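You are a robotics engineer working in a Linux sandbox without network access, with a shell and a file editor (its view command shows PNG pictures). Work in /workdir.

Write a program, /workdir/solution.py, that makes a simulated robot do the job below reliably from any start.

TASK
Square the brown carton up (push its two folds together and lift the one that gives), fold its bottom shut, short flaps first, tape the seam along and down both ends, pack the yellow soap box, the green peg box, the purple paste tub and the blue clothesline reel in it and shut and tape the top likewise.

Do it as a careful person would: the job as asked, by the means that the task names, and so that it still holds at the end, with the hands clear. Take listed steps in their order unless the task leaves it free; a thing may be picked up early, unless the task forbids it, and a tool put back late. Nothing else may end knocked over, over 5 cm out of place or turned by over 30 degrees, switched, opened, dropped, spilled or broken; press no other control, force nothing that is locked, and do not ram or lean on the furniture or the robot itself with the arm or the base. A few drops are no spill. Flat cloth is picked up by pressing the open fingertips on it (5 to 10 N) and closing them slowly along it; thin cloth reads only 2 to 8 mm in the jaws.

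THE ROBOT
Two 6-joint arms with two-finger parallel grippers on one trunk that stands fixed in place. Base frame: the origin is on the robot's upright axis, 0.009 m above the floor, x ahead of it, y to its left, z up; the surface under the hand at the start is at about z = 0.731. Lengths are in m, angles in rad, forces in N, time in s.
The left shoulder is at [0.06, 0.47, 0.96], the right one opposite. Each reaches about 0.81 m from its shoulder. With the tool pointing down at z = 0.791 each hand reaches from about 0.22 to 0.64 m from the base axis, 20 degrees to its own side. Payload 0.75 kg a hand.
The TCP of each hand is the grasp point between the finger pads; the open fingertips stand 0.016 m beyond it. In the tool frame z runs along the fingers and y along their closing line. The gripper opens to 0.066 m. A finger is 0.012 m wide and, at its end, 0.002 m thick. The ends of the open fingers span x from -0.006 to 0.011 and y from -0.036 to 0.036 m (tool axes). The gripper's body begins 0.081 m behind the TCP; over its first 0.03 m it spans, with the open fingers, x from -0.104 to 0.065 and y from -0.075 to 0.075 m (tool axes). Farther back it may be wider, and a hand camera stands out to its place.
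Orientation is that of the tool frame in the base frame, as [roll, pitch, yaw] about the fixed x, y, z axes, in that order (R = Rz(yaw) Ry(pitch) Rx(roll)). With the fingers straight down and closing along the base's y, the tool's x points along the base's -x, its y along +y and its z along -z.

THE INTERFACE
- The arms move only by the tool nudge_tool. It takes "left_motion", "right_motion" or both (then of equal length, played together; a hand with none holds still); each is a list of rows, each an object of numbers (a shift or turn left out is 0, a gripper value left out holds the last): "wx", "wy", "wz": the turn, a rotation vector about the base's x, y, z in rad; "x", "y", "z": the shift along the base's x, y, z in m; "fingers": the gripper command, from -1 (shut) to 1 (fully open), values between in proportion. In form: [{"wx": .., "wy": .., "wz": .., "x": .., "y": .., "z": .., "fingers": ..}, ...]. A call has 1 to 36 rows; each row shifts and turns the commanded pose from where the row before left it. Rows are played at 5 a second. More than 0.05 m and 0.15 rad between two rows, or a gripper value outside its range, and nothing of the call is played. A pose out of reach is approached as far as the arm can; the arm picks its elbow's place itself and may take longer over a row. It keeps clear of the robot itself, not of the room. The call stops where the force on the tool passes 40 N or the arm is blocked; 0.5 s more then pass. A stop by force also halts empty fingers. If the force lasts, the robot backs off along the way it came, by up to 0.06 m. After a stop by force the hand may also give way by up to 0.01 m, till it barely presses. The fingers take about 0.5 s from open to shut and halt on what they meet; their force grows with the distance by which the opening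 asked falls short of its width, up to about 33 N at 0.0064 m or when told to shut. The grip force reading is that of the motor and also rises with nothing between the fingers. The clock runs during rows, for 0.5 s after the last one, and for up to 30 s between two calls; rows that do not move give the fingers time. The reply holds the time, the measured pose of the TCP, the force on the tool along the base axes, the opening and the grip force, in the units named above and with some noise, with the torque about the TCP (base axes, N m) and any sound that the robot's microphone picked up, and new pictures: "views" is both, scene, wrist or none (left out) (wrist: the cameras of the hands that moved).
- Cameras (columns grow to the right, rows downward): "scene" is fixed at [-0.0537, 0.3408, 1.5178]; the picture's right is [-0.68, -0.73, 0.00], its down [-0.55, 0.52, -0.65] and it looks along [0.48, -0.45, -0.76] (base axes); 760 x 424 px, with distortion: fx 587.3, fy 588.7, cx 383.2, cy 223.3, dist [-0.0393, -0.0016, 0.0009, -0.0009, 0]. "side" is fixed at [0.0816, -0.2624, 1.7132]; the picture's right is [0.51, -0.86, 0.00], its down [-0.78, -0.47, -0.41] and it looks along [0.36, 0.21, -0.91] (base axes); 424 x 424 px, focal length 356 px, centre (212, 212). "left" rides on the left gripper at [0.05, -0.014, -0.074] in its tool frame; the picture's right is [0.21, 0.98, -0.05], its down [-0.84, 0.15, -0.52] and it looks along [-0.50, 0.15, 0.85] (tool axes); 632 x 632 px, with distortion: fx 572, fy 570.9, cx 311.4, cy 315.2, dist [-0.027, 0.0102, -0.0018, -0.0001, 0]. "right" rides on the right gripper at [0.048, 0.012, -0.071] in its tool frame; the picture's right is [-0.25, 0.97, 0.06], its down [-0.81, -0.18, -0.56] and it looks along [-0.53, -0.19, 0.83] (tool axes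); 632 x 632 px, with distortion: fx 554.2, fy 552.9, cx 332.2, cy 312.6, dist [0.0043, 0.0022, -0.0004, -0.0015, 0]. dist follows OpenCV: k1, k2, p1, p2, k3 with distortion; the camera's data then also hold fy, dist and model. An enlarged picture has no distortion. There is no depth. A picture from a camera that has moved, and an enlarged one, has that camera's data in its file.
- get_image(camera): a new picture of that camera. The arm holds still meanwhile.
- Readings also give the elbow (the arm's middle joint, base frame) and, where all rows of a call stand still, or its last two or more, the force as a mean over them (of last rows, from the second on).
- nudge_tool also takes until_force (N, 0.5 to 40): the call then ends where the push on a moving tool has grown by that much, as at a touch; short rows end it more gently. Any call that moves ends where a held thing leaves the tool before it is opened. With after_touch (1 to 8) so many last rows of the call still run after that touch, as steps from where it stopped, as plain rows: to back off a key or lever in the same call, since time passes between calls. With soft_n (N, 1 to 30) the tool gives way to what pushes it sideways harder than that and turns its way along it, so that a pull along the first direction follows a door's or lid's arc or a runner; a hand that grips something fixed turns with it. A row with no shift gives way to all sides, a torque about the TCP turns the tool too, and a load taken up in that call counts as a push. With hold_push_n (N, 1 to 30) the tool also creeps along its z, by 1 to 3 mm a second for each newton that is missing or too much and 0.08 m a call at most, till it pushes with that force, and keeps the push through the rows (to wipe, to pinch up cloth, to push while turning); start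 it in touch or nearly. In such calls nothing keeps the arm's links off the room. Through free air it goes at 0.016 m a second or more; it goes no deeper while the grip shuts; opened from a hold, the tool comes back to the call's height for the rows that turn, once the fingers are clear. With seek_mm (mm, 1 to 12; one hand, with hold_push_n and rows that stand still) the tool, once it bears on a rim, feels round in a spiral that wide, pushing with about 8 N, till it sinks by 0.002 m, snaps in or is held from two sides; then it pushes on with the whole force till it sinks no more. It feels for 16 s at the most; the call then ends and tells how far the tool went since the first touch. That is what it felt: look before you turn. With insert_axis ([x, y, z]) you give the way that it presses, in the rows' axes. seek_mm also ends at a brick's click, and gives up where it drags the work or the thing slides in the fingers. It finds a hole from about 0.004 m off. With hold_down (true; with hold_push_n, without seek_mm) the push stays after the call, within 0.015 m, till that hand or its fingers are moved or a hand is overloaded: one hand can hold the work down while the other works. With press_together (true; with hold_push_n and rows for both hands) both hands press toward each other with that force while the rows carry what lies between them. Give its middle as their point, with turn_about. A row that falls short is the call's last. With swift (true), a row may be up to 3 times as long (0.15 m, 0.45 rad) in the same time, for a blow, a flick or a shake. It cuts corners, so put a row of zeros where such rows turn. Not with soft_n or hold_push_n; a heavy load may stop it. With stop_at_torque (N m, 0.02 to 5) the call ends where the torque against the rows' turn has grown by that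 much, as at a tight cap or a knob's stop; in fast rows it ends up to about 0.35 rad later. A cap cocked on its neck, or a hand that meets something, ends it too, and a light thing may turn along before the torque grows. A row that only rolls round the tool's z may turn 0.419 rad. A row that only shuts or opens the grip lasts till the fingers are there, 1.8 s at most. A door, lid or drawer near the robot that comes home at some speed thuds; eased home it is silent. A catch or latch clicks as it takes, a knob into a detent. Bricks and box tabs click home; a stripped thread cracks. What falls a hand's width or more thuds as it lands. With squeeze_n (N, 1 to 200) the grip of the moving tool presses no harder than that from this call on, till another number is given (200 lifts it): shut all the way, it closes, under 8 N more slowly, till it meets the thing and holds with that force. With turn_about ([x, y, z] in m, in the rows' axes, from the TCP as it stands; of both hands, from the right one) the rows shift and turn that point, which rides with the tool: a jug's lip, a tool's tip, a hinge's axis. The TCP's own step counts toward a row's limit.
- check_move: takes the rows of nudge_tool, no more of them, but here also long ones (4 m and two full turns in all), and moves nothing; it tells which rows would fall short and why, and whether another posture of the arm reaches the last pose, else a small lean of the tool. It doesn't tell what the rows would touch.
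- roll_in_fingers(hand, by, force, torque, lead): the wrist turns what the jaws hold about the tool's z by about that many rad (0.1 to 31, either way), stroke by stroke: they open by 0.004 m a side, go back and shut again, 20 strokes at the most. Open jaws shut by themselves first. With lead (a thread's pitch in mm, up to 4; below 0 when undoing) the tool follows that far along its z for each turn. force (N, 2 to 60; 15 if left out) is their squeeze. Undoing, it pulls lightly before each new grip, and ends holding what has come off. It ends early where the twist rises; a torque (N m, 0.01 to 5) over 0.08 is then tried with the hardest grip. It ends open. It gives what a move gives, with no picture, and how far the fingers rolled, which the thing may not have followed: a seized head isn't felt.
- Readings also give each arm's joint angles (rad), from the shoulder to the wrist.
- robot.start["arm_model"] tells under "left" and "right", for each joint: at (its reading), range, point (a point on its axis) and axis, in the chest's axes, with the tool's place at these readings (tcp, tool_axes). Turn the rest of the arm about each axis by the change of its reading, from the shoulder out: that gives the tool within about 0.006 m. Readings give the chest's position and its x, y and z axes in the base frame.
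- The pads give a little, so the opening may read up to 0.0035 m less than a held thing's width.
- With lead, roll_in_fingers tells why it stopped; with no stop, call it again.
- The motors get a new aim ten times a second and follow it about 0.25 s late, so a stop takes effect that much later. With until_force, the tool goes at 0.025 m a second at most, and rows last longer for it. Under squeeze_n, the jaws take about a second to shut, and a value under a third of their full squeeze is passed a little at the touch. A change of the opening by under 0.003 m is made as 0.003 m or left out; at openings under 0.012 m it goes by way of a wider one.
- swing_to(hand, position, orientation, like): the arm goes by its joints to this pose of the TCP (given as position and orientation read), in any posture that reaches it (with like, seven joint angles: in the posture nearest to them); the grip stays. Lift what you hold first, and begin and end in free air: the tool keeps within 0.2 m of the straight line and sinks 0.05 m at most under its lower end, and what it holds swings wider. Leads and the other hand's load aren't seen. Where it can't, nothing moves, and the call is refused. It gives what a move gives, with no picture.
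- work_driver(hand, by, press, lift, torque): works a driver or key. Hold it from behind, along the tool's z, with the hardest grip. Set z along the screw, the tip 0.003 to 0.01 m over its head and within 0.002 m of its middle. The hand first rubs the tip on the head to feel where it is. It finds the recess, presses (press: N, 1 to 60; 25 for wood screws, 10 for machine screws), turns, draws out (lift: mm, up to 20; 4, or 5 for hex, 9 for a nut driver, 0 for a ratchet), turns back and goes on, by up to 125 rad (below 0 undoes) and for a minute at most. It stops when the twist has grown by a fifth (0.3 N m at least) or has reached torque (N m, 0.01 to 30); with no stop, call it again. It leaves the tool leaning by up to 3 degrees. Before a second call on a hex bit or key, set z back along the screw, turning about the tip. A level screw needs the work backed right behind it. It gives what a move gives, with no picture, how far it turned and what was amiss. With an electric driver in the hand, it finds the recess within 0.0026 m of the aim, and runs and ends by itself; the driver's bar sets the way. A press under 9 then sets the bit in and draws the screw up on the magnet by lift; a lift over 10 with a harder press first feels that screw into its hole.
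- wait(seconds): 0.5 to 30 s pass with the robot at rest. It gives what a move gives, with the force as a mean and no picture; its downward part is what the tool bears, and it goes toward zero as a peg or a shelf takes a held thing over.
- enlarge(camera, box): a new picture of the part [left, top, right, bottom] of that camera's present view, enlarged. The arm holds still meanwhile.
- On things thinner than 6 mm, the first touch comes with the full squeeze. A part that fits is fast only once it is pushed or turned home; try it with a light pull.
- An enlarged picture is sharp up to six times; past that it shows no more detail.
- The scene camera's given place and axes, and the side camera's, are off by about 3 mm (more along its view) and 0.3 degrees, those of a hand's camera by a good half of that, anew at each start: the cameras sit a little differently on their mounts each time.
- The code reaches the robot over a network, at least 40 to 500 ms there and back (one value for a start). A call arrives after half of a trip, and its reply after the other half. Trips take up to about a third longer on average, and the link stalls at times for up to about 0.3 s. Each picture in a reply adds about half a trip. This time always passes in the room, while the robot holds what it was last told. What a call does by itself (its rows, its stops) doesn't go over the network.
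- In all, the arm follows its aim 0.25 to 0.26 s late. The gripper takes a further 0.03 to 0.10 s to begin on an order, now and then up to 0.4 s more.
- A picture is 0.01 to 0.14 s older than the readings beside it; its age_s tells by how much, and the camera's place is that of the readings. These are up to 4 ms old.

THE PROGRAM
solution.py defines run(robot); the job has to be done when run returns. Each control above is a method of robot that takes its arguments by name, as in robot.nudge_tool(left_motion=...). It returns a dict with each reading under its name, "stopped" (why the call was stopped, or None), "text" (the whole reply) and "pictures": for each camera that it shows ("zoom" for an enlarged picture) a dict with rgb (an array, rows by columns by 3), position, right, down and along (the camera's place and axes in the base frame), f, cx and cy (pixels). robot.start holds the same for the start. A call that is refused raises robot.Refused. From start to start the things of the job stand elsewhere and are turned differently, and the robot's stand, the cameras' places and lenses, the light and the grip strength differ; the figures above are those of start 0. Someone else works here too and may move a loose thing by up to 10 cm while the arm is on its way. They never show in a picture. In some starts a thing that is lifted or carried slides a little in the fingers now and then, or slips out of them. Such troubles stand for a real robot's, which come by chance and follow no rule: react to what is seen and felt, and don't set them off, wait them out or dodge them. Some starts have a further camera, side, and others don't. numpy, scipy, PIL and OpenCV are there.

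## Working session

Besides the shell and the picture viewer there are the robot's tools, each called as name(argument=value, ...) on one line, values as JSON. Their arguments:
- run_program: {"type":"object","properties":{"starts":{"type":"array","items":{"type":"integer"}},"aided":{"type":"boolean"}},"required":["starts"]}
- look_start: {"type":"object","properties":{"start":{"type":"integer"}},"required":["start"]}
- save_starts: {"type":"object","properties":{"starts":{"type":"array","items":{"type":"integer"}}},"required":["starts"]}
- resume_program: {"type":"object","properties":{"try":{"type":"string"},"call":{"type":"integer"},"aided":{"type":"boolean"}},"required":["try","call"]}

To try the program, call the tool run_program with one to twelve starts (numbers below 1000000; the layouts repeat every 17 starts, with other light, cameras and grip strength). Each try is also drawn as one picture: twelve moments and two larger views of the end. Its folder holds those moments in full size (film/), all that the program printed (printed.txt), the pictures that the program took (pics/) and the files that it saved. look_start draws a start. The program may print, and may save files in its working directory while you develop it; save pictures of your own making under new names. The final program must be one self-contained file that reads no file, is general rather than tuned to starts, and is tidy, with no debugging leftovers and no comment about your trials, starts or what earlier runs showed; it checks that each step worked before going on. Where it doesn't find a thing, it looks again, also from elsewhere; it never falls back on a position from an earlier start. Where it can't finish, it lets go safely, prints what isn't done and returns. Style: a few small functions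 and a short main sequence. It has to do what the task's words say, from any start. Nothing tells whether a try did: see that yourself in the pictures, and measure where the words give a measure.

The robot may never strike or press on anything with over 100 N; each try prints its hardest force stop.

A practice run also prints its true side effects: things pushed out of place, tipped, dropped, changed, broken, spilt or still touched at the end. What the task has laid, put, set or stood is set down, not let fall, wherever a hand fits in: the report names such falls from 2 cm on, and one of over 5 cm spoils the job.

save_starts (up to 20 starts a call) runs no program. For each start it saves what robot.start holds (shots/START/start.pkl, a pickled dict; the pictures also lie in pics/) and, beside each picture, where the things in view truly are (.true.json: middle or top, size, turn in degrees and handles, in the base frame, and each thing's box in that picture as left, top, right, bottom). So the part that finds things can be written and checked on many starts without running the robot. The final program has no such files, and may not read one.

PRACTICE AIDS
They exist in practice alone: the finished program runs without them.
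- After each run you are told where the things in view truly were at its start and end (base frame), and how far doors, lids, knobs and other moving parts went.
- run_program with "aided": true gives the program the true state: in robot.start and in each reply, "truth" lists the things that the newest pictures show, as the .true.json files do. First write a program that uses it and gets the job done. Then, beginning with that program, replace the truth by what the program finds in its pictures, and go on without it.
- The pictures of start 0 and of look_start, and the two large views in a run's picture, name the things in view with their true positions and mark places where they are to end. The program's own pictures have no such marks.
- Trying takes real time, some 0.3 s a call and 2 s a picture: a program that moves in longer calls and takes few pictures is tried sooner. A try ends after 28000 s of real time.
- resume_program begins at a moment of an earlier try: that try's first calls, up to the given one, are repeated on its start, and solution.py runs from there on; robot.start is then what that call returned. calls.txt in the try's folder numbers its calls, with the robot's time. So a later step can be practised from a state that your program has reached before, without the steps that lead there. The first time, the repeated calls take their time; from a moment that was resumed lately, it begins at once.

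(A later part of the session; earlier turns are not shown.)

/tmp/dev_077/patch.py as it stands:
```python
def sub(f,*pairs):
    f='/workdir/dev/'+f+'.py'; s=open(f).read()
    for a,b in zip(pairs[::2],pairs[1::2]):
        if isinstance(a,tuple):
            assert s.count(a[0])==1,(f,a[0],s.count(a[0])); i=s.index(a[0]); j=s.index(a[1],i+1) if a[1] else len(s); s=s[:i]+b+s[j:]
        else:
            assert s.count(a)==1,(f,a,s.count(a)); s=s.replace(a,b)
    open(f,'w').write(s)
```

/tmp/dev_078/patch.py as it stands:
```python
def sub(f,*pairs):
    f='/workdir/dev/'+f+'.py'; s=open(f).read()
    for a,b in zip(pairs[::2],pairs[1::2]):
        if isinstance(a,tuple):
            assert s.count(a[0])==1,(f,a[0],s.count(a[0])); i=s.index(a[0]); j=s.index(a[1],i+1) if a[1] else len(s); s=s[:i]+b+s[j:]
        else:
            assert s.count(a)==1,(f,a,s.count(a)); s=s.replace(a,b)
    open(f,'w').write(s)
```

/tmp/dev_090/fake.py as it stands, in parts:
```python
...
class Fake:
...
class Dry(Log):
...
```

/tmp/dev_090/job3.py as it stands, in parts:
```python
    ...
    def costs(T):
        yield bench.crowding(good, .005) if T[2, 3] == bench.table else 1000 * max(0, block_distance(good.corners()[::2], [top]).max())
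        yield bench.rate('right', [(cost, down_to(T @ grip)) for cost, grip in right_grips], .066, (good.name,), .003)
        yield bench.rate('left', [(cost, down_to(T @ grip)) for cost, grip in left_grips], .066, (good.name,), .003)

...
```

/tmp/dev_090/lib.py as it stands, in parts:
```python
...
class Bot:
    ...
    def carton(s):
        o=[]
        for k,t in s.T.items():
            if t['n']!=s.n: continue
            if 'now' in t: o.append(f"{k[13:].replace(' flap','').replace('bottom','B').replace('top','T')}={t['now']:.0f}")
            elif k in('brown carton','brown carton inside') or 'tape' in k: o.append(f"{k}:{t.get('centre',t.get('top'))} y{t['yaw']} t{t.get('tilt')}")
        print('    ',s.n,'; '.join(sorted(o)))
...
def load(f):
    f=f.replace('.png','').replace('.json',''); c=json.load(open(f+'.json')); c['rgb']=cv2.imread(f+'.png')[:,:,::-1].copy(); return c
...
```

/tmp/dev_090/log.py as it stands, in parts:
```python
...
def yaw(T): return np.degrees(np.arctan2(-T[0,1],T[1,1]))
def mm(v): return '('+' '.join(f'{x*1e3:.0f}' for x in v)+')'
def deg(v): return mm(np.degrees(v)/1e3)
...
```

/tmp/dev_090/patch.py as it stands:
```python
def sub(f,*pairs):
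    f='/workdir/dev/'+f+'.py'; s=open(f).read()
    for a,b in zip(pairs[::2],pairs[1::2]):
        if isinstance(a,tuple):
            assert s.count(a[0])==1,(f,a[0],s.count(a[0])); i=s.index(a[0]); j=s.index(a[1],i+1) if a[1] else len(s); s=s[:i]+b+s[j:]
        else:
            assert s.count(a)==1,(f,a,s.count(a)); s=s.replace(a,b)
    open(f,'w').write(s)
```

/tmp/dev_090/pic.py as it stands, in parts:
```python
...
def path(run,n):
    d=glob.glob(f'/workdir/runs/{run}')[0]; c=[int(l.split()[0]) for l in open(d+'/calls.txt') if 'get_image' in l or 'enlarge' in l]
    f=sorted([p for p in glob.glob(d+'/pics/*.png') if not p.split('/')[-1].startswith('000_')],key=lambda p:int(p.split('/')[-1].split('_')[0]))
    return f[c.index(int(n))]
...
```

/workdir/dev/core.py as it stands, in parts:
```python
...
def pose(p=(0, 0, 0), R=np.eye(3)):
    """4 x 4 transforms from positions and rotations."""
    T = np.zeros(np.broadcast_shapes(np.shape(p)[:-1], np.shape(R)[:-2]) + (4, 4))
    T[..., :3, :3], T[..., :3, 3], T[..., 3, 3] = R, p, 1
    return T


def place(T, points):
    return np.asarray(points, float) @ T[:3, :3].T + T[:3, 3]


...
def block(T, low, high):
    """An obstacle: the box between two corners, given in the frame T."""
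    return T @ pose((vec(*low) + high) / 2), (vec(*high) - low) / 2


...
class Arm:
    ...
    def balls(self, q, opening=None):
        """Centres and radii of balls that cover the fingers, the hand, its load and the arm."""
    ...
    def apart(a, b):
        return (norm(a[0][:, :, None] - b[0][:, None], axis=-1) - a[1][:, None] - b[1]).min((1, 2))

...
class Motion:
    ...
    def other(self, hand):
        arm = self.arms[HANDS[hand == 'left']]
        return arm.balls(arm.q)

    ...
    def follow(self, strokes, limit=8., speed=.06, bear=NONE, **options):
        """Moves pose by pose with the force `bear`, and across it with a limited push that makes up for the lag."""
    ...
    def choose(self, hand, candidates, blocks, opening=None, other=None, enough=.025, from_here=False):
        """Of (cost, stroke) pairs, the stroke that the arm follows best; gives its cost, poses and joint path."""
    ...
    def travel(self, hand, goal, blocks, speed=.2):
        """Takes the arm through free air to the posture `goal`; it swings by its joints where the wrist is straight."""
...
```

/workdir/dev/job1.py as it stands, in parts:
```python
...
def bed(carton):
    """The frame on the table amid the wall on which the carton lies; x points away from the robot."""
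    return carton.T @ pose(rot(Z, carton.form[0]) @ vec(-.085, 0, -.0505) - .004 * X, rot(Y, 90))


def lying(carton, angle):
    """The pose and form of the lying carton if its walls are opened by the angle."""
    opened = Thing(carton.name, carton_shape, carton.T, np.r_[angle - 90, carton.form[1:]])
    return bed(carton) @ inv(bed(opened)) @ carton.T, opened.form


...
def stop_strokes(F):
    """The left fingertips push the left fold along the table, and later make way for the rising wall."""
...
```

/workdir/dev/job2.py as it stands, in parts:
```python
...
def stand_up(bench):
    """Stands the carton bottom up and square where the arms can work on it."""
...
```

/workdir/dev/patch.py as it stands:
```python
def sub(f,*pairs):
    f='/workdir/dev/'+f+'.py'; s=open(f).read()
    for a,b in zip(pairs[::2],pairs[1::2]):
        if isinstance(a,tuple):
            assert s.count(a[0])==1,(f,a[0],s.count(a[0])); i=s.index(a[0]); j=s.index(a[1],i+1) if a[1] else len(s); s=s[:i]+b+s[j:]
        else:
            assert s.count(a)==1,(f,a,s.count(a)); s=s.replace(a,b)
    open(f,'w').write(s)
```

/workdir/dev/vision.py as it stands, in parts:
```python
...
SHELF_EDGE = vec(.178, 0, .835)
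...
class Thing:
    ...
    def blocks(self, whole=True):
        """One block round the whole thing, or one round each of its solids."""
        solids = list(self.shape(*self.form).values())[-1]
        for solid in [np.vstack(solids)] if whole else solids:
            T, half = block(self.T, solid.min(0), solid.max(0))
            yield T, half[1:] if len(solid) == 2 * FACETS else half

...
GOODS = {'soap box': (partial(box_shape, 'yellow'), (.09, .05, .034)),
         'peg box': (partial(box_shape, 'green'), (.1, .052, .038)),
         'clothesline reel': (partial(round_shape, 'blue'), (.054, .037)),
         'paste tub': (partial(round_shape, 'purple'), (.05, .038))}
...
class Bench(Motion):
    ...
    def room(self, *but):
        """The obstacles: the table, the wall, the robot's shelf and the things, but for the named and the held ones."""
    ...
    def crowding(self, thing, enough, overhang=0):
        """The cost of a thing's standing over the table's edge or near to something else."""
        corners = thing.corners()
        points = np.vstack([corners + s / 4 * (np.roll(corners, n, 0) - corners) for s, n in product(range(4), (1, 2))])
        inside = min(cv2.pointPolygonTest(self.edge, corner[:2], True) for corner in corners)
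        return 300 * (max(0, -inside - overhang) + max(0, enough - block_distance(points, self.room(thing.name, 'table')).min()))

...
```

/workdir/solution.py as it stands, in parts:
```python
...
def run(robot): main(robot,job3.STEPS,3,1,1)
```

```bash
cd /workdir/dev && cat > p.py <<'E'
from patch import sub
sub('vision','''the robot's shelf and the things, but for the named and the held ones."""''','''the robot's shelf and the things not held; what is named may be touched."""''',
"(1.5, 1.2, self.table)), block(pose(SHELF_EDGE)","(1.5, 1.2, self.table - .01 * ('table' in but))),\n                  block(pose(SHELF_EDGE)",
"blocks['table' in but:] + self.walls","blocks + self.walls","self.room(thing.name, 'table')","self.room(thing.name)[1:]")
E
python3 p.py; cat > t21.py <<'E'
from fake import *
from job3 import *
import job1
n=int(sys.argv[1]); b=Dry(Fake(n)); c=b.things['carton']; T=c.T; F0=bed(c); a=b.arms['left']
opts=list(product((-.055,),(70,62,54,46),(-15,0,15,30,42),(-90,90),(.01,.035)))
job1.product=lambda *x: opts if len(x)==5 else product(*x)
for x,y,t in eval(sys.argv[2]):
    c.T=pose((x,y,0))@F0@pose(R=rot(Z,t))@inv(F0)@T; F=bed(c); S=stop_strokes(F)
    R=sorted([(*b.choose('left',[s],b.room('carton','table'),0,None,.015),o,s[0]) for s,o in zip(S,opts)],key=lambda r:r[0])
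    for k,s,p,o,k0 in R[:5]:
        g={name[:4]:round(1e3*gap(a.balls(p,0),list(th.blocks())).min()) for name,th in b.things.items() if name in('board',*GOODS)}
        print(n,x,y,t,f'{k:.1f} {k0:.1f}',o,'bend',deg(p[[0,5,8,len(p)//2,-1],4]),round(np.degrees(np.abs(p[:,4]).min())),{k:v for k,v in g.items() if v<25},'shelf',round(1e3*gap(a.balls(p,0),b.room('carton')[1:2]).min()))
E
python3 t21.py 13 "[(0,0,0),(.02,0,0)]"
```

```text
13 0 0 0 3.0 2.2 (-0.055, 70, -15, -90, 0.035) bend (43 38 40 34 46) 33 {'boar': 14, 'soap': 11, 'peg ': 22} shelf 38
13 0 0 0 3.4 2.2 (-0.055, 70, -15, 90, 0.035) bend (-43 -38 -40 -34 -46) 33 {'boar': 14, 'soap': 10} shelf 20
13 0 0 0 5.8 2.7 (-0.055, 62, -15, -90, 0.035) bend (36 32 34 34 46) 32 {'boar': 12, 'soap': 0, 'peg ': 17} shelf 35
13 0 0 0 5.8 2.7 (-0.055, 62, -15, 90, 0.035) bend (-36 -32 -34 -34 -46) 32 {'boar': 12, 'soap': 0} shelf 11
13 0 0 0 5.9 2.7 (-0.055, 70, 0, -90, 0.035) bend (29 22 26 16 27) 13 {'boar': 20, 'soap': 21} shelf 11
13 0.02 0 0 5.7 2.2 (-0.055, 70, -15, -90, 0.035) bend (45 40 42 35 48) 35 {'boar': -2, 'soap': 3, 'peg ': 15} shelf 45
13 0.02 0 0 5.8 2.2 (-0.055, 70, -15, 90, 0.035) bend (-45 -40 -42 -35 -48) 35 {'boar': -2, 'soap': 3} shelf 30
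13 0.02 0 0 6.5 2.7 (-0.055, 62, -15, -90, 0.035) bend (38 34 36 35 48) 34 {'boar': -4, 'soap': 0, 'peg ': 9} shelf 45
13 0.02 0 0 6.6 2.7 (-0.055, 62, -15, 90, 0.035) bend (-38 -34 -36 -35 -48) 34 {'boar': -4, 'soap': 0} shelf 22
13 0.02 0 0 6.9 2.7 (-0.055, 70, 0, -90, 0.035) bend (30 24 27 17 29) 15 {'boar': 2, 'soap': 17} shelf 31
```

```bash
cd /workdir/dev && cat > p.py <<'E'
from patch import sub
sub('job1',"product((0, -.035, -.055), (70, 62, 54), (0, 15, 30, 40)","product((0, -.035, -.06), (70, 62, 54), (0, 15, -15, 30, 42)",
"(30 * (rise - x) + slant / 30","(30 * (rise - x) + abs(slant) / 30","z + slant * 1e-4), down) for y, z","z + abs(slant) * 1e-4), down) for y, z",
("    places = [(10","    goal = "),'''    places = [(10 * np.hypot(x, y) + abs(turn) / 20 + 1.5 * any((x, y, turn)),
               pose((x, y, 0)) @ F @ pose(R=rot(Z, turn)) @ inv(F) @ carton.T)
              for x, y, turn in product((0, -.012, .012, -.03, .03, -.06, .06), np.arange(-3, 4) * .02, (0, -9, 9, -18, 18))]
''',
"vec(0, force, min(angle / 20, 4))","vec(force * skew, force, min(angle / 20, 4))",
"    bench.follow(dict(left=stop[1:2], right=lift[1:2]), 2)\n","    skew = place(stop[2] - lift[2], .016 * Z) @ F[:3, 0] / .41\n    bench.follow(dict(left=stop[1:2], right=lift[1:2]), 2)\n",
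"2, .02, -12 * Z)","2, .02, -10 * Z)")
E
python3 p.py; ./stub 3 1 1
```

```text
(no output)
```

run_program(starts=[26,28,29,30], aided=true)

```text
start 26: the program ran to its end; ended at 199 s after 130 calls; force stops 1, the hardest at 43 N; side effects: the hand isn't clear of parcel reel; picture: runs/093_start26/film.png
truly, at the start (base frame, m): brown carton middle [0.383, -0.17, 0.741], turned -106.0 degrees; yellow soap box middle [0.514, 0.089, 0.767], turned 104.0 degrees; brown carton inside top [0.34, -0.158, 0.828], turned -106.0 degrees; green peg box middle [0.41, 0.095, 0.769], turned 127.0 degrees; purple paste tub middle [0.335, 0.171, 0.769], turned 105.0 degrees; blue clothesline reel middle [0.337, 0.067, 0.77], turned 125.0 degrees; goods board middle [0.414, 0.088, 0.745], turned 82.0 degrees; brown carton left bottom flap middle [0.306, -0.112, 0.748], turned to 0.0 degrees (shut 90.0, open 0.0); brown carton front bottom flap middle [0.293, -0.145, 0.741], turned to 0.0 degrees (shut 90.0, open 0.0); brown carton left wall middle [0.392, -0.137, 0.748], turned to 2.0 degrees (shut 90.0, open 0.0); brown carton back bottom flap middle [0.246, -0.308, 0.751], turned to 0.0 degrees (shut 90.0, open 0.0); brown carton back wall middle [0.337, -0.334, 0.751], turned to 178.0 degrees (shut 90.0, open 0.0); brown carton left top flap middle [0.479, -0.161, 0.748], turned to 0.0 degrees (shut 90.0, open 0.0); brown carton front top flap middle [0.473, -0.196, 0.741], turned to 0.0 degrees (shut 90.0, open 0.0); brown carton back top flap middle [0.427, -0.359, 0.751], turned to 0.0 degrees (shut 90.0, open 0.0); carton leaflet middle [0.665, -0.288, 0.872], turned -97.0 degrees
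truly, at the end (base frame, m): brown carton middle [0.386, -0.175, 0.741], turned -89.0 degrees; yellow soap box middle [0.514, 0.089, 0.767], turned 104.0 degrees; brown carton inside top [0.341, -0.176, 0.828], turned -89.0 degrees; green peg box middle [0.435, 0.065, 0.769], turned 143.0 degrees; purple paste tub middle [0.31, 0.119, 0.776], turned -37.0 degrees; blue clothesline reel middle [0.324, 0.038, 0.77], turned 113.0 degrees; brown carton left wall middle [0.385, -0.14, 0.748], turned to 2.0 degrees (shut 90.0, open 0.0); goods board middle [0.414, 0.088, 0.745], turned 82.0 degrees; brown carton left bottom flap middle [0.295, -0.141, 0.748], turned to 0.0 degrees (shut 90.0, open 0.0); brown carton left top flap middle [0.475, -0.138, 0.748], turned to 0.0 degrees (shut 90.0, open 0.0); brown carton front bottom flap middle [0.292, -0.176, 0.741], turned to 0.0 degrees (shut 90.0, open 0.0); brown carton front top flap middle [0.479, -0.173, 0.741], turned to 0.0 degrees (shut 90.0, open 0.0); brown carton back wall middle [0.388, -0.345, 0.751], turned to 178.0 degrees (shut 90.0, open 0.0); brown carton back bottom flap middle [0.294, -0.346, 0.751], turned to -0.0 degrees (shut 90.0, open 0.0); brown carton back top flap middle [0.482, -0.343, 0.751], turned to 0.0 degrees (shut 90.0, open 0.0); carton leaflet middle [0.665, -0.288, 0.872], turned -97.0 degrees
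truly, parts that move: brown carton left bottom flap turns from 90 (shut) to 0 (open) degrees: 0 at the start, 0 to 0 on the way, 0 at the end; brown carton front bottom flap turns from 90 (shut) to 0 (open) degrees: 0 at the start, 0 to 0 on the way, 0 at the end; brown carton left wall turns from 90 (shut) to 0 (open) degrees: 2 at the start, 2 to 2 on the way, 2 at the end; brown carton back bottom flap turns from 90 (shut) to 0 (open) degrees: 0 at the start, 0 to 0 on the way, -0 at the end; brown carton back wall turns from 90 (shut) to 0 (open) degrees: 178 at the start, 178 to 178 on the way, 178 at the end; brown carton left top flap turns from 90 (shut) to 0 (open) degrees: 0 at the start, 0 to 0 on the way, 0 at the end; brown carton front top flap turns from 90 (shut) to 0 (open) degrees: 0 at the start, 0 to 0 on the way, 0 at the end; brown carton back top flap turns from 90 (shut) to 0 (open) degrees: 0 at the start, 0 to 0 on the way, 0 at the end
!! 127 the left arm does not get to its place ['square_up:170', 'open_walls:118', 'go:50', 'go:408', 'travel:456']
FAILED 130 squaring the carton up

start 28: the program ran to its end; ended at 355 s after 167 calls; force stops 0; side effects: none; picture: runs/093_start28/film.png
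truly, at the start (base frame, m): brown carton middle [0.413, -0.245, 0.739], turned -103.0 degrees; yellow soap box middle [0.559, -0.01, 0.767], turned -66.0 degrees; brown carton inside top [0.369, -0.235, 0.826], turned -103.0 degrees; green peg box middle [0.476, -0.008, 0.769], turned 117.0 degrees; purple paste tub middle [0.393, -0.045, 0.769], turned 87.0 degrees; blue clothesline reel middle [0.398, 0.056, 0.767], turned 97.0 degrees; brown carton back wall middle [0.375, -0.411, 0.749], turned to 178.0 degrees (shut 90.0, open 0.0); brown carton back top flap middle [0.467, -0.431, 0.749], turned to 0.0 degrees (shut 90.0, open 0.0); brown carton back bottom flap middle [0.284, -0.39, 0.749], turned to 0.0 degrees (shut 90.0, open 0.0); brown carton front top flap middle [0.504, -0.265, 0.739], turned to 0.0 degrees (shut 90.0, open 0.0); brown carton left wall middle [0.42, -0.211, 0.746], turned to 2.0 degrees (shut 90.0, open 0.0); brown carton left top flap middle [0.508, -0.23, 0.746], turned to 0.0 degrees (shut 90.0, open 0.0); brown carton front bottom flap middle [0.321, -0.224, 0.739], turned to 0.0 degrees (shut 90.0, open 0.0); brown carton left bottom flap middle [0.333, -0.191, 0.746], turned to 0.0 degrees (shut 90.0, open 0.0); goods board middle [0.476, -0.012, 0.744], turned 80.0 degrees; red tape gun middle [0.442, -0.666, 0.766], turned -35.0 degrees
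truly, at the end (base frame, m): brown carton middle [0.324, -0.251, 0.874], turned -68.0 degrees; yellow soap box middle [0.559, -0.01, 0.767], turned -66.0 degrees; brown carton inside top [0.401, -0.22, 0.924], turned -68.0 degrees; green peg box middle [0.476, -0.008, 0.769], turned 117.0 degrees; purple paste tub middle [0.393, -0.045, 0.769], turned 87.0 degrees; blue clothesline reel middle [0.398, 0.056, 0.767], turned 97.0 degrees; brown carton back bottom flap middle [0.481, -0.197, 0.979], turned to 1.0 degrees (shut 90.0, open 0.0); brown carton back wall middle [0.488, -0.194, 0.886], turned to 92.9 degrees (shut 90.0, open 0.0); brown carton left bottom flap middle [0.355, -0.113, 0.97], turned to 1.2 degrees (shut 90.0, open 0.0); brown carton right bottom flap middle [0.445, -0.338, 0.969], turned to -0.0 degrees (shut 90.0, open 0.0); brown carton front bottom flap middle [0.318, -0.253, 0.967], turned to 0.4 degrees (shut 90.0, open 0.0); brown carton right wall middle [0.451, -0.335, 0.879], turned to 87.1 degrees (shut 90.0, open 0.0); brown carton left wall middle [0.36, -0.109, 0.88], turned to 87.1 degrees (shut 90.0, open 0.0); brown carton back top flap middle [0.493, -0.191, 0.792], turned to 1.0 degrees (shut 90.0, open 0.0); brown carton right top flap middle [0.457, -0.333, 0.79], turned to -0.0 degrees (shut 90.0, open 0.0); brown carton left top flap middle [0.366, -0.108, 0.791], turned to 1.4 degrees (shut 90.0, open 0.0)
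truly, parts that move: brown carton back wall turns from 90 (shut) to 0 (open) degrees: 178 at the start, 47.1 to 178 on the way, 92.9 at the end; brown carton back top flap turns from 90 (shut) to 0 (open) degrees: 0 at the start, 0 to 1.8 on the way, 1 at the end; brown carton back bottom flap turns from 90 (shut) to 0 (open) degrees: 0 at the start, -11.5 to 1.1 on the way, 1 at the end; brown carton front top flap turns from 90 (shut) to 0 (open) degrees: 0 at the start, 0 to 1.3 on the way, 1.3 at the end; brown carton left wall turns from 90 (shut) to 0 (open) degrees: 2 at the start, 2 to 132.9 on the way, 87.1 at the end; brown carton left top flap turns from 90 (shut) to 0 (open) degrees: 0 at the start, 0 to 3.7 on the way, 1.4 at the end; brown carton front bottom flap turns from 90 (shut) to 0 (open) degrees: 0 at the start, -0.2 to 0.5 on the way, 0.4 at the end; brown carton left bottom flap turns from 90 (shut) to 0 (open) degrees: 0 at the start, 0 to 10 on the way, 1.2 at the end

start 29: the program ran to its end; ended at 312 s after 195 calls; force stops 0; side effects: none; picture: runs/093_start29/film.png
truly, at the start (base frame, m): brown carton middle [0.311, -0.283, 0.737], turned -88.0 degrees; yellow soap box middle [0.288, 0.004, 0.764], turned 83.0 degrees; brown carton inside top [0.267, -0.285, 0.824], turned -88.0 degrees; green peg box middle [0.378, 0.013, 0.765], turned -18.0 degrees; purple paste tub middle [0.483, 0.053, 0.765], turned 143.0 degrees; blue clothesline reel middle [0.474, -0.037, 0.766], turned 122.0 degrees; brown carton back top flap middle [0.412, -0.449, 0.747], turned to 0.0 degrees (shut 90.0, open 0.0); carton leaflet middle [0.598, -0.42, 0.868], turned -89.0 degrees; brown carton back wall middle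 [0.318, -0.453, 0.747], turned to 178.0 degrees (shut 90.0, open 0.0); brown carton front top flap middle [0.405, -0.279, 0.737], turned to 0.0 degrees (shut 90.0, open 0.0); goods board middle [0.382, 0.019, 0.742], turned -91.0 degrees; brown carton left top flap middle [0.4, -0.245, 0.744], turned to 0.0 degrees (shut 90.0, open 0.0); brown carton left wall middle [0.31, -0.248, 0.744], turned to 2.0 degrees (shut 90.0, open 0.0); brown carton back bottom flap middle [0.225, -0.457, 0.747], turned to 0.0 degrees (shut 90.0, open 0.0); brown carton front bottom flap middle [0.218, -0.287, 0.737], turned to 0.0 degrees (shut 90.0, open 0.0); brown carton left bottom flap middle [0.22, -0.252, 0.744], turned to 0.0 degrees (shut 90.0, open 0.0)
truly, at the end (base frame, m): brown carton middle [0.241, -0.274, 0.872], turned -75.0 degrees; yellow soap box middle [0.288, 0.004, 0.764], turned 83.0 degrees; brown carton inside top [0.325, -0.252, 0.917], turned -75.0 degrees; green peg box middle [0.378, 0.013, 0.765], turned -18.0 degrees; purple paste tub middle [0.483, 0.053, 0.765], turned 143.0 degrees; blue clothesline reel middle [0.474, -0.037, 0.766], turned 122.0 degrees; brown carton back bottom flap middle [0.41, -0.233, 0.966], turned to -0.2 degrees (shut 90.0, open 0.0); brown carton left bottom flap middle [0.294, -0.136, 0.962], turned to 0.0 degrees (shut 90.0, open 0.0); brown carton back wall middle [0.41, -0.233, 0.872], turned to 91.4 degrees (shut 90.0, open 0.0); brown carton left wall middle [0.294, -0.136, 0.872], turned to 88.6 degrees (shut 90.0, open 0.0); brown carton front bottom flap middle [0.234, -0.276, 0.965], turned to -9.8 degrees (shut 90.0, open 0.0); brown carton right bottom flap middle [0.357, -0.372, 0.962], turned to 0.0 degrees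 (shut 90.0, open 0.0); brown carton right wall middle [0.357, -0.371, 0.872], turned to 88.6 degrees (shut 90.0, open 0.0); brown carton back top flap middle [0.409, -0.233, 0.778], turned to 0.1 degrees (shut 90.0, open 0.0); brown carton left top flap middle [0.294, -0.136, 0.782], turned to 0.0 degrees (shut 90.0, open 0.0); brown carton front top flap middle [0.242, -0.274, 0.778], turned to 1.1 degrees (shut 90.0, open 0.0)
truly, parts that move: brown carton back top flap turns from 90 (shut) to 0 (open) degrees: 0 at the start, 0 to 0.1 on the way, 0.1 at the end; brown carton back wall turns from 90 (shut) to 0 (open) degrees: 178 at the start, 46.1 to 178 on the way, 91.4 at the end; brown carton front top flap turns from 90 (shut) to 0 (open) degrees: 0 at the start, 0 to 1.3 on the way, 1.1 at the end; brown carton left top flap turns from 90 (shut) to 0 (open) degrees: 0 at the start, 0 to 0 on the way, 0 at the end; brown carton left wall turns from 90 (shut) to 0 (open) degrees: 2 at the start, 2 to 133.9 on the way, 88.6 at the end; brown carton back bottom flap turns from 90 (shut) to 0 (open) degrees: 0 at the start, -12.3 to 0.8 on the way, -0.2 at the end; brown carton front bottom flap turns from 90 (shut) to 0 (open) degrees: 0 at the start, -9.9 to 0.1 on the way, -9.8 at the end; brown carton left bottom flap turns from 90 (shut) to 0 (open) degrees: 0 at the start, 0 to 0 on the way, 0 at the end

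start 30: the program ran to its end; ended at 353 s after 175 calls; force stops 1, the hardest at 40 N; side effects: none; picture: runs/093_start30/film.png
truly, at the start (base frame, m): brown carton middle [0.332, -0.087, 0.745], turned -82.0 degrees; yellow soap box middle [0.321, 0.119, 0.772], turned -57.0 degrees; brown carton inside top [0.287, -0.093, 0.831], turned -82.0 degrees; green peg box middle [0.42, 0.136, 0.774], turned 101.0 degrees; purple paste tub middle [0.482, 0.2, 0.775], turned 125.0 degrees; blue clothesline reel middle [0.491, 0.125, 0.774], turned 16.0 degrees; brown carton left wall middle [0.327, -0.052, 0.751], turned to 2.0 degrees (shut 90.0, open 0.0); brown carton left bottom flap middle [0.238, -0.065, 0.751], turned to 0.0 degrees (shut 90.0, open 0.0); brown carton front bottom flap middle [0.239, -0.1, 0.745], turned to 0.0 degrees (shut 90.0, open 0.0); brown carton left top flap middle [0.416, -0.039, 0.751], turned to 0.0 degrees (shut 90.0, open 0.0); brown carton front top flap middle [0.424, -0.073, 0.745], turned to 0.0 degrees (shut 90.0, open 0.0); brown carton back wall middle [0.356, -0.255, 0.754], turned to 178.0 degrees (shut 90.0, open 0.0); brown carton back bottom flap middle [0.263, -0.268, 0.754], turned to 0.0 degrees (shut 90.0, open 0.0); brown carton back top flap middle [0.449, -0.241, 0.754], turned to 0.0 degrees (shut 90.0, open 0.0); goods board middle [0.413, 0.154, 0.749], turned -78.0 degrees; carton leaflet middle [0.672, -0.161, 0.875], turned -84.0 degrees
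truly, at the end (base frame, m): brown carton middle [0.283, -0.243, 0.879], turned -65.0 degrees; yellow soap box middle [0.321, 0.119, 0.772], turned -57.0 degrees; brown carton inside top [0.362, -0.207, 0.924], turned -65.0 degrees; green peg box middle [0.411, 0.165, 0.774], turned 100.0 degrees; purple paste tub middle [0.482, 0.2, 0.775], turned 125.0 degrees; blue clothesline reel middle [0.491, 0.125, 0.774], turned 16.0 degrees; brown carton back bottom flap middle [0.441, -0.171, 0.973], turned to 0.5 degrees (shut 90.0, open 0.0); brown carton right bottom flap middle [0.413, -0.318, 0.969], turned to 0.0 degrees (shut 90.0, open 0.0); brown carton back wall middle [0.441, -0.171, 0.879], turned to 90.3 degrees (shut 90.0, open 0.0); brown carton left bottom flap middle [0.311, -0.097, 0.969], turned to 0.0 degrees (shut 90.0, open 0.0); brown carton front bottom flap middle [0.284, -0.243, 0.973], turned to 0.3 degrees (shut 90.0, open 0.0); brown carton right wall middle [0.414, -0.318, 0.879], turned to 89.7 degrees (shut 90.0, open 0.0); brown carton left wall middle [0.311, -0.097, 0.879], turned to 89.7 degrees (shut 90.0, open 0.0); brown carton back top flap middle [0.441, -0.171, 0.785], turned to 0.3 degrees (shut 90.0, open 0.0); brown carton right top flap middle [0.413, -0.318, 0.789], turned to 0.0 degrees (shut 90.0, open 0.0); brown carton left top flap middle [0.311, -0.097, 0.789], turned to 0.0 degrees (shut 90.0, open 0.0)
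truly, parts that move: brown carton left wall turns from 90 (shut) to 0 (open) degrees: 2 at the start, 2 to 134.5 on the way, 89.7 at the end; brown carton left bottom flap turns from 90 (shut) to 0 (open) degrees: 0 at the start, 0 to 0 on the way, 0 at the end; brown carton front bottom flap turns from 90 (shut) to 0 (open) degrees: 0 at the start, 0 to 0.3 on the way, 0.3 at the end; brown carton left top flap turns from 90 (shut) to 0 (open) degrees: 0 at the start, 0 to 0 on the way, 0 at the end; brown carton front top flap turns from 90 (shut) to 0 (open) degrees: 0 at the start, 0 to 0 on the way, 0 at the end; brown carton back wall turns from 90 (shut) to 0 (open) degrees: 178 at the start, 45.5 to 178 on the way, 90.3 at the end; brown carton back bottom flap turns from 90 (shut) to 0 (open) degrees: 0 at the start, -12.2 to 1.7 on the way, 0.5 at the end; brown carton back top flap turns from 90 (shut) to 0 (open) degrees: 0 at the start, 0 to 0.3 on the way, 0.3 at the end
```

```bash
cd /workdir && for s in 26 29 28 30; do echo "--$s"; dev/l 093_start$s 48 200 | grep -v -E "^car| carton q|pushed| 90 \(" | cut -c1-120; done
```

```text
--26
54 go right 6 of 9 0.0 (20 8 134 0 39 -70)
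72 go right 6 of 9 0.0 (42 41 75 0 64 -48)
90 go right 3 of 9 0.0 (16 13 125 0 42 -29)
106 go right 6 of 9 0.0 (45 36 84 0 60 -45)
[125] stopped in row 20 (left hand): the force on the tool passed its limit at 43 N (the readings are from after the sto
[126] left hand out of reach, approached as far as the arm can: row 12 (row 12: the arm would meet the other arm; short 
[127] left hand out of reach, approached as far as the arm can: row 1 (row 1: the arm would meet the other arm; short by
!! 127 the left arm does not get to its place ['square_up:170', 'open_walls:118', 'go:50', 'go:408', 'travel:456']
FAILED 130 squaring the carton up
--29
51 go left 0 of 45 0.0 (-54 19 65 -4 102 17)
55 go left 6 of 51 0.4 (-62 25 56 -7 100 -32)
== 58 done: finding the things
place carton [ 295. -331.] 2 7.4 [0.  4.5 1. ]
60 go right 3 of 9 0.0 (42 15 123 0 42 -3)
75 go right 0 of 9 0.0 (-5 5 139 0 37 -5)
90 go right 3 of 9 0.0 (48 14 125 0 42 3)
103 go right 3 of 9 0.0 (46 17 118 0 44 1)
119 go left 21 of 180 1.6 (-63 51 63 -15 40 -60)
120 go right 6 of 72 0.5 (-27 21 120 24 54 -50)
135 16N (336 -337 761) y6 t(90 0) -75 0 0 0 0 lag (0 1 3) (4 -5 1)
137 40 (333 -320 794) y6 t(90 0) -50 0 0 0 0 lag (1 1 3) (5 -3 5)
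149 go left 8 of 26 0.6 (-58 20 75 -15 66 48)
== 153 done: squaring the carton up
place carton [ 330. -270.] 15 4.9 [0.  0.1 0.  0.  0.  1.4 0.1 0.  0.3 0.9 0.2 0.1 0. ]
155 go right 1 of 12 0.8 (103 16 124 -53 95 48)
163 go left 0 of 9 0.8 (-69 13 78 -5 60 20)
== 195 done: standing it bottom up
--28
54 go right 0 of 9 0.0 (4 10 130 0 39 4)
71 go right 3 of 9 0.0 (33 30 96 0 54 -12)
90 go left 156 of 180 4.0 (-72 56 64 -121 -34 58)
91 go right 6 of 72 0.5 (-30 24 115 26 54 -43)
105 16N (414 -356 763) y-2 t(84 -6) -88 0 0 0 nan lag (4 3 2) (2 -3 1)
107 40 (413 -339 796) y-2 t(90 0) -50 0 2 0 nan lag (4 2 2) (6 -3 4)
121 go left 15 of 24 1.4 (-67 27 65 0 66 10)
== 125 done: squaring the carton up
place carton [ 420. -240.] 20 17.5 [8.7 0.4 0.  0.  0.  1.9 0.1 0.  2.3 0.4 2.2 0.1 0. ]
127 go right 3 of 12 0.0 (90 -4 151 -76 75 56)
135 go left 6 of 9 1.2 (-77 23 65 13 69 -18)
== 167 done: standing it bottom up
--30
54 go right 3 of 9 0.0 (58 39 79 0 62 13)
69 go right 0 of 9 0.0 (24 20 114 0 47 24)
87 go right 0 of 9 0.0 (50 45 67 0 68 50)
106 go left 1 of 180 1.1 (-47 42 78 -19 47 -33)
107 go right 54 of 72 1.4 (-4 20 121 34 45 -27)
felt [5.42] [2.553] 4.7 0.9 0.9 0.8 0.8 0.8 0.8 0.2 [120] stopped in row 5 (left hand): the force on the tool passed its
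125 16N (391 -197 770) y-2 t(89 0) -74 nan 0 0 0 lag (6 3 0) (1 -7 -3)
127 40 (391 -181 803) y-2 t(90 0) -49 0 0 0 0 lag (8 3 0) (3 -6 2)
140 go left 0 of 42 0.0 (-35 19 77 -17 80 76)
== 144 done: squaring the carton up
place carton [ 360. -210.] 25 4.5 [0.  0.4 0.1 0.  0.  0.9 0.1 0.  1.5 0.1 0.2 0.1 0. ]
146 go right 3 of 12 0.0 (93 16 119 -72 80 45)
154 go left 4 of 15 1.4 (-49 16 75 -17 76 54)
== 175 done: standing it bottom up
```

```bash
cd /workdir/dev && cat > p.py <<'E'
from patch import sub
sub('job1',"1.5 * any","2.5 * any","(.104, .004)","(.107, .004)","stop[3:4] * 2), 10,","stop[3:4] * 2), 8,")
sub('vision','''        if opening not in (None, self.arms[hand].opening):''','''        idle = self.arms[HANDS[hand == 'left']]
        if not (idle.mass or idle.push.any()) and apart(self.arms[hand].balls(path), self.other(hand)).min() < .025:
            print('   park', idle.name)  # dev
            self.park(idle.name)
        if opening not in (None, self.arms[hand].opening):''',
'''    def onward(self''','''    def park(self, hand):
        """Takes a hand out of the way, to its own side."""
        side = self.arms[hand].side
        places = [(0, [pose((x, .42 * side, 1.05), aim(-20 * side, 70))]) for x in (.3, .36)]
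        self.travel(hand, self.choose(hand, places, self.room())[2][0], self.room())

    def onward(self''')
sub('core','''def gap(balls, blocks, other=None):''','''def apart(a, b):
    """Least distance between two sets of balls at each point of a path."""
    return (norm(a[0][:, :, None] - b[0][:, None], axis=-1) - a[1][:, None] - b[1]).min((1, 2))


def gap(balls, blocks, other=None):''',("    def apart(a, b):\n        return","    centres, radii = balls\n"),"")
E
python3 p.py; cat > t22.py <<'E'
from fake import *
from job3 import *
n=int(sys.argv[1]); b=Dry(Fake(n)); c=b.things['carton']; c.T,c.form=lying(c,90)
def bp(thing,places,costs):
    R=[]
    for k,thing.T in places:
        if eval(sys.argv[2],dict(x=thing.T[0,3],y=thing.T[1,3],w=yaw(thing.T))): v=list(costs(thing.T)); R.append((k+np.minimum(v,12).sum(),mm(thing.T[:2,3]),round(yaw(thing.T)),round(k,1),np.round(v,1).tolist()))
    for r in sorted(R)[:9]: print(round(r[0],1),*r[1:])
    sys.exit()
b.best_place=bp; stand_up(b)
E
time python3 t22.py 11 "y<-.22 and w<26 and x<.43"
```

```text
17.5 (330 -240) 20 1.5 [30.6, 0.1, 0.1, 0.1, 0.0, 0.8, 0.1, 0.1, 0.5, 0.1, 2.2, 0.1, 0.0]
17.7 (360 -240) 15 0.7 [21.4, 2.0, 0.1, 0.1, 0.0, 0.2, 0.1, 0.1, 0.1, 0.1, 2.2, 0.1, 0.1]
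17.8 (390 -300) 10 1.8 [0.0, 0.1, 0.1, 0.1, 0.0, inf, 0.2, 0.1, 1.2, 0.1, 2.2, 0.1, 0.1]
17.9 (360 -240) 20 1.2 [23.4, 0.1, 0.1, 0.1, 0.0, 0.8, 0.1, 0.1, 1.1, 0.1, 2.2, 0.1, 0.0]
17.9 (420 -240) 20 1.2 [8.7, 0.5, 0.1, 0.1, 0.0, 2.1, 0.1, 0.1, 2.4, 0.4, 2.2, 0.1, 0.1]
18.2 (330 -270) 15 1.7 [21.0, 0.1, 0.1, 0.1, 0.0, 1.4, 0.1, 0.1, 0.3, 0.1, 2.2, 0.1, 0.1]
18.5 (330 -270) 10 1.2 [19.1, 1.3, 0.1, 0.1, 0.0, 1.2, 0.1, 0.1, 0.1, 0.1, 2.2, 0.1, 0.1]
18.6 (390 -240) 15 0.6 [14.0, 2.2, 0.1, 0.1, 0.0, 0.7, 0.1, 0.1, 0.3, 0.1, 2.2, 0.1, 0.1]
18.6 (330 -240) 15 1.0 [28.6, 2.0, 0.1, 0.0, 0.0, 0.8, 0.1, 0.1, 0.1, 0.1, 2.2, 0.1, 0.1]
real	0m19.162s
user	0m19.264s
sys	0m0.086s
```

```bash
cd /workdir/dev && cat >> fake.py <<'E'
def saved(run,stage):
    for f in glob.glob(f'/workdir/runs/{run}/st/*.pkl'):
        k,b=pickle.load(open(f,'rb'))
        if k==stage: b.__class__=Dry; b.robot=Fake(int(run.split('start')[1])%17); return b
E
sed -i "s/^n=int.*/b=saved(sys.argv[1],2); print(cv2.approxPolyDP(b.edge,.01,True)[:,0].round(2).tolist(),b.things['board'].corners()[::2,:2].round(3).tolist())/" t22.py && python3 t22.py 093_start28 "y<-.22 and w<26 and x<.43"
```

```text
[[0.8299999833106995, 0.12999999523162842], [0.44999998807907104, 0.17000000178813934], [0.3499999940395355, 0.10999999940395355], [0.20999999344348907, -0.49000000953674316], [0.1599999964237213, -0.9700000286102295], [0.20000000298023224, -1.0099999904632568], [0.9100000262260437, -1.0700000524520874], [0.949999988079071, -1.0299999713897705], [1.0399999618530273, -0.2199999988079071], [0.9200000166893005, 0.029999999329447746]] [[0.312, -0.087], [0.347, 0.106], [0.603, -0.14], [0.637, 0.053]]
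17.4 (330 -240) 20 1.5 [31.9, 0.1, 0.0, 0.0, 0.0, 0.8, 0.1, 0.0, 0.4, 0.1, 2.2, 0.1, 0.0]
17.5 (420 -240) 20 1.2 [8.7, 0.4, 0.0, 0.0, 0.0, 1.9, 0.1, 0.0, 2.3, 0.4, 2.2, 0.1, 0.0]
17.5 (360 -240) 15 0.7 [22.6, 2.0, 0.0, 0.0, 0.0, 0.2, 0.1, 0.0, 0.0, 0.1, 2.2, 0.1, 0.0]
17.6 (390 -300) 10 1.8 [0.0, 0.1, 0.0, 0.0, 0.0, inf, 0.2, 0.0, 1.1, 0.1, 2.2, 0.1, 0.0]
17.7 (360 -240) 20 1.2 [24.2, 0.1, 0.0, 0.0, 0.0, 0.8, 0.1, 0.0, 1.0, 0.1, 2.2, 0.1, 0.0]
18.0 (330 -270) 15 1.7 [20.8, 0.1, 0.0, 0.0, 0.0, 1.4, 0.1, 0.0, 0.3, 0.1, 2.2, 0.1, 0.0]
18.3 (330 -270) 10 1.2 [18.9, 1.3, 0.0, 0.0, 0.0, 1.1, 0.1, 0.0, 0.0, 0.1, 2.2, 0.1, 0.0]
18.3 (390 -240) 15 0.6 [13.8, 2.2, 0.0, 0.0, 0.0, 0.7, 0.1, 0.0, 0.3, 0.1, 2.2, 0.1, 0.0]
18.4 (330 -240) 15 1.0 [29.9, 2.0, 0.0, 0.0, 0.0, 0.8, 0.1, 0.0, 0.0, 0.1, 2.2, 0.1, 0.0]
```

```bash
cd /workdir/dev && cat > p.py <<'E'
from patch import sub
sub('job2',"bench.crowding(carton, .025)","bench.crowding(carton, .02, .03)","bench.crowding(carton, .015)","bench.crowding(carton, .015, .03)",
"abs(yaw - 55 - 180 * y)","abs(yaw - 60 - 180 * y)","np.arange(.33, .48, .03), np.arange(-.3, -.08, .03)","np.arange(.33, .48, .02), np.arange(-.29, -.08, .02)")
E
python3 p.py; python3 t22.py 093_start28 "y<-.22 and 4<w<26 and x<.44" | tail -9
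```

```text
10.1 (370 -270) 15 1.0 [0.1, 0.1, 0.0, 0.0, 0.0, 5.4, 0.1, 0.0, 1.0, 0.1, 2.2, 0.1, 0.0]
11.2 (370 -250) 15 0.4 [6.2, 1.2, 0.0, 0.0, 0.0, 0.5, 0.1, 0.0, 0.3, 0.1, 2.2, 0.1, 0.0]
11.7 (350 -270) 15 1.1 [5.9, 0.1, 0.0, 0.0, 0.0, 1.4, 0.1, 0.0, 0.6, 0.1, 2.2, 0.1, 0.0]
12.0 (370 -270) 20 1.5 [1.6, 0.1, 0.0, 0.0, 0.0, 3.9, 0.1, 0.0, 2.2, 0.1, 2.2, 0.1, 0.0]
13.0 (390 -250) 15 0.4 [5.9, 1.4, 0.0, 0.0, 0.0, 2.1, 0.1, 0.0, 0.6, 0.1, 2.2, 0.1, 0.0]
13.2 (370 -250) 10 0.9 [4.1, 3.8, 0.0, 0.0, 0.0, 1.8, 0.1, 0.0, 0.0, 0.1, 2.2, 0.1, 0.0]
13.2 (410 -230) 20 0.4 [7.2, 0.9, 0.0, 0.0, 0.0, 0.4, 0.1, 0.0, 1.8, 0.1, 2.2, 0.1, 0.0]
13.5 (390 -230) 20 0.3 [7.2, 0.8, 0.0, 0.0, 0.0, 1.3, 0.1, 0.0, 1.3, 0.1, 2.2, 0.1, 0.0]
13.6 (370 -270) 10 0.8 [0.0, 1.6, 0.0, 0.0, 0.0, 8.6, 0.1, 0.0, 0.0, 0.1, 2.2, 0.1, 0.0]
```

```bash
cd /workdir && for s in 17 20 21 22 23 24 25; do echo -n "$s: "; grep -E "held.* gun|^!!|== .*tap" runs/088_start$s/log.txt | sed -E 's/.*held\([^)]*\)a(-?[0-9]+) w([0-9]+) gun q0?([.0-9]+).*/\1/; s/^!! [0-9]+ ([^[]*).*/!\1;/; s/== .*/OK;/' | grep -v square | tr '\n' ' '; echo; done; grep -h -B0 "roller" runs/088_start{22,25,24}/log.txt | sed 's/\[[0-9]*\] rip/r/g; s/+0.0/./g' | cut -c1-110 | head -24
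```

```text
17: 32 31 33 32 35 37 !the tape has a gap ; 34 32 35 32 27 38 !the tape has a gap ; !there is no place for the gun ; 
20: 35 32 37 33 32 36 OK; !the fingers do not get round the peg box ; 36 34 38 37 40 39 !the tape has a gap ; !the gun is not in the hand ; 37 35 38 !the carton is not as expected ; 43 43 
21: 37 37 39 38 43 45 OK; !a pose is out of reach ; !the left arm does not get to its place ; 32 16 16 !the right hand cannot reach its work ; 15 19 36 39 40 39 45 48 OK; 
22: 31 30 30 29 31 32 OK; 34 31 34 33 35 46 OK; 
23: 48 33 30 28 30 49 !the tape has a gap ; 34 33 35 33 34 33 OK; !the fingers do not get round the soap box ; !there is no place for the soap box ; !there is no place for the soap box ; 
24: 33 32 33 32 32 32 OK; 32 32 34 33 28 35 !the tape has a gap ; 32 32 33 33 28 27 !the tape has a gap ; 31 36 37 36 36 35 OK; 
25: 35 33 34 33 38 37 OK; 37 34 35 34 35 45 OK; 
r . r . r .    328 roller (1 -119 1) true (-3 -136 -14)
--
r . r +1.5 r +1.0 r +0.5    340 roller (-1 -32 7) true (-5 -29 11)
r . r . r . r .    347 roller (0 67 9) true (-4 70 11)
--
r . r .    362 roller (-7 131 6) true (-6 129 5)
r . r . +4.5    371 roller (-1 120 -43) true (-8 132 -60)
--
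r, snap, rip . [855] snap, rip +1.5 +2.5    858 roller (-1 -114 2) true (-5 -140 -22)
--
r . r . r . r .    870 roller (-0 -29 11) true (-6 -22 11)
r . r . r . r .    877 roller (1 69 14) true (-5 76 11)
--
r . r .    893 roller (-13 134 8) true (-11 129 4)
r . r . [898] snap, rip .    899 roller (2 121 -40) true (-18 136 -66)
--
r . r +1.5 r +1.0    304 roller (-1 -116 2) true (2 -139 -16)
--
r +3.0 r +2.5 r +2.0 r +1.5    318 roller (-2 -32 7) true (-2 -32 12)
r +1.5 r +1.0 r +0.5 r .    326 roller (-0 68 5) true (-3 72 13)
--
r . .    342 roller (-7 127 9) true (-6 125 10)
[345] snap, rip . r +3.0 +4.0    351 roller (-0 119 -43) true (-15 135 -63)
--
```

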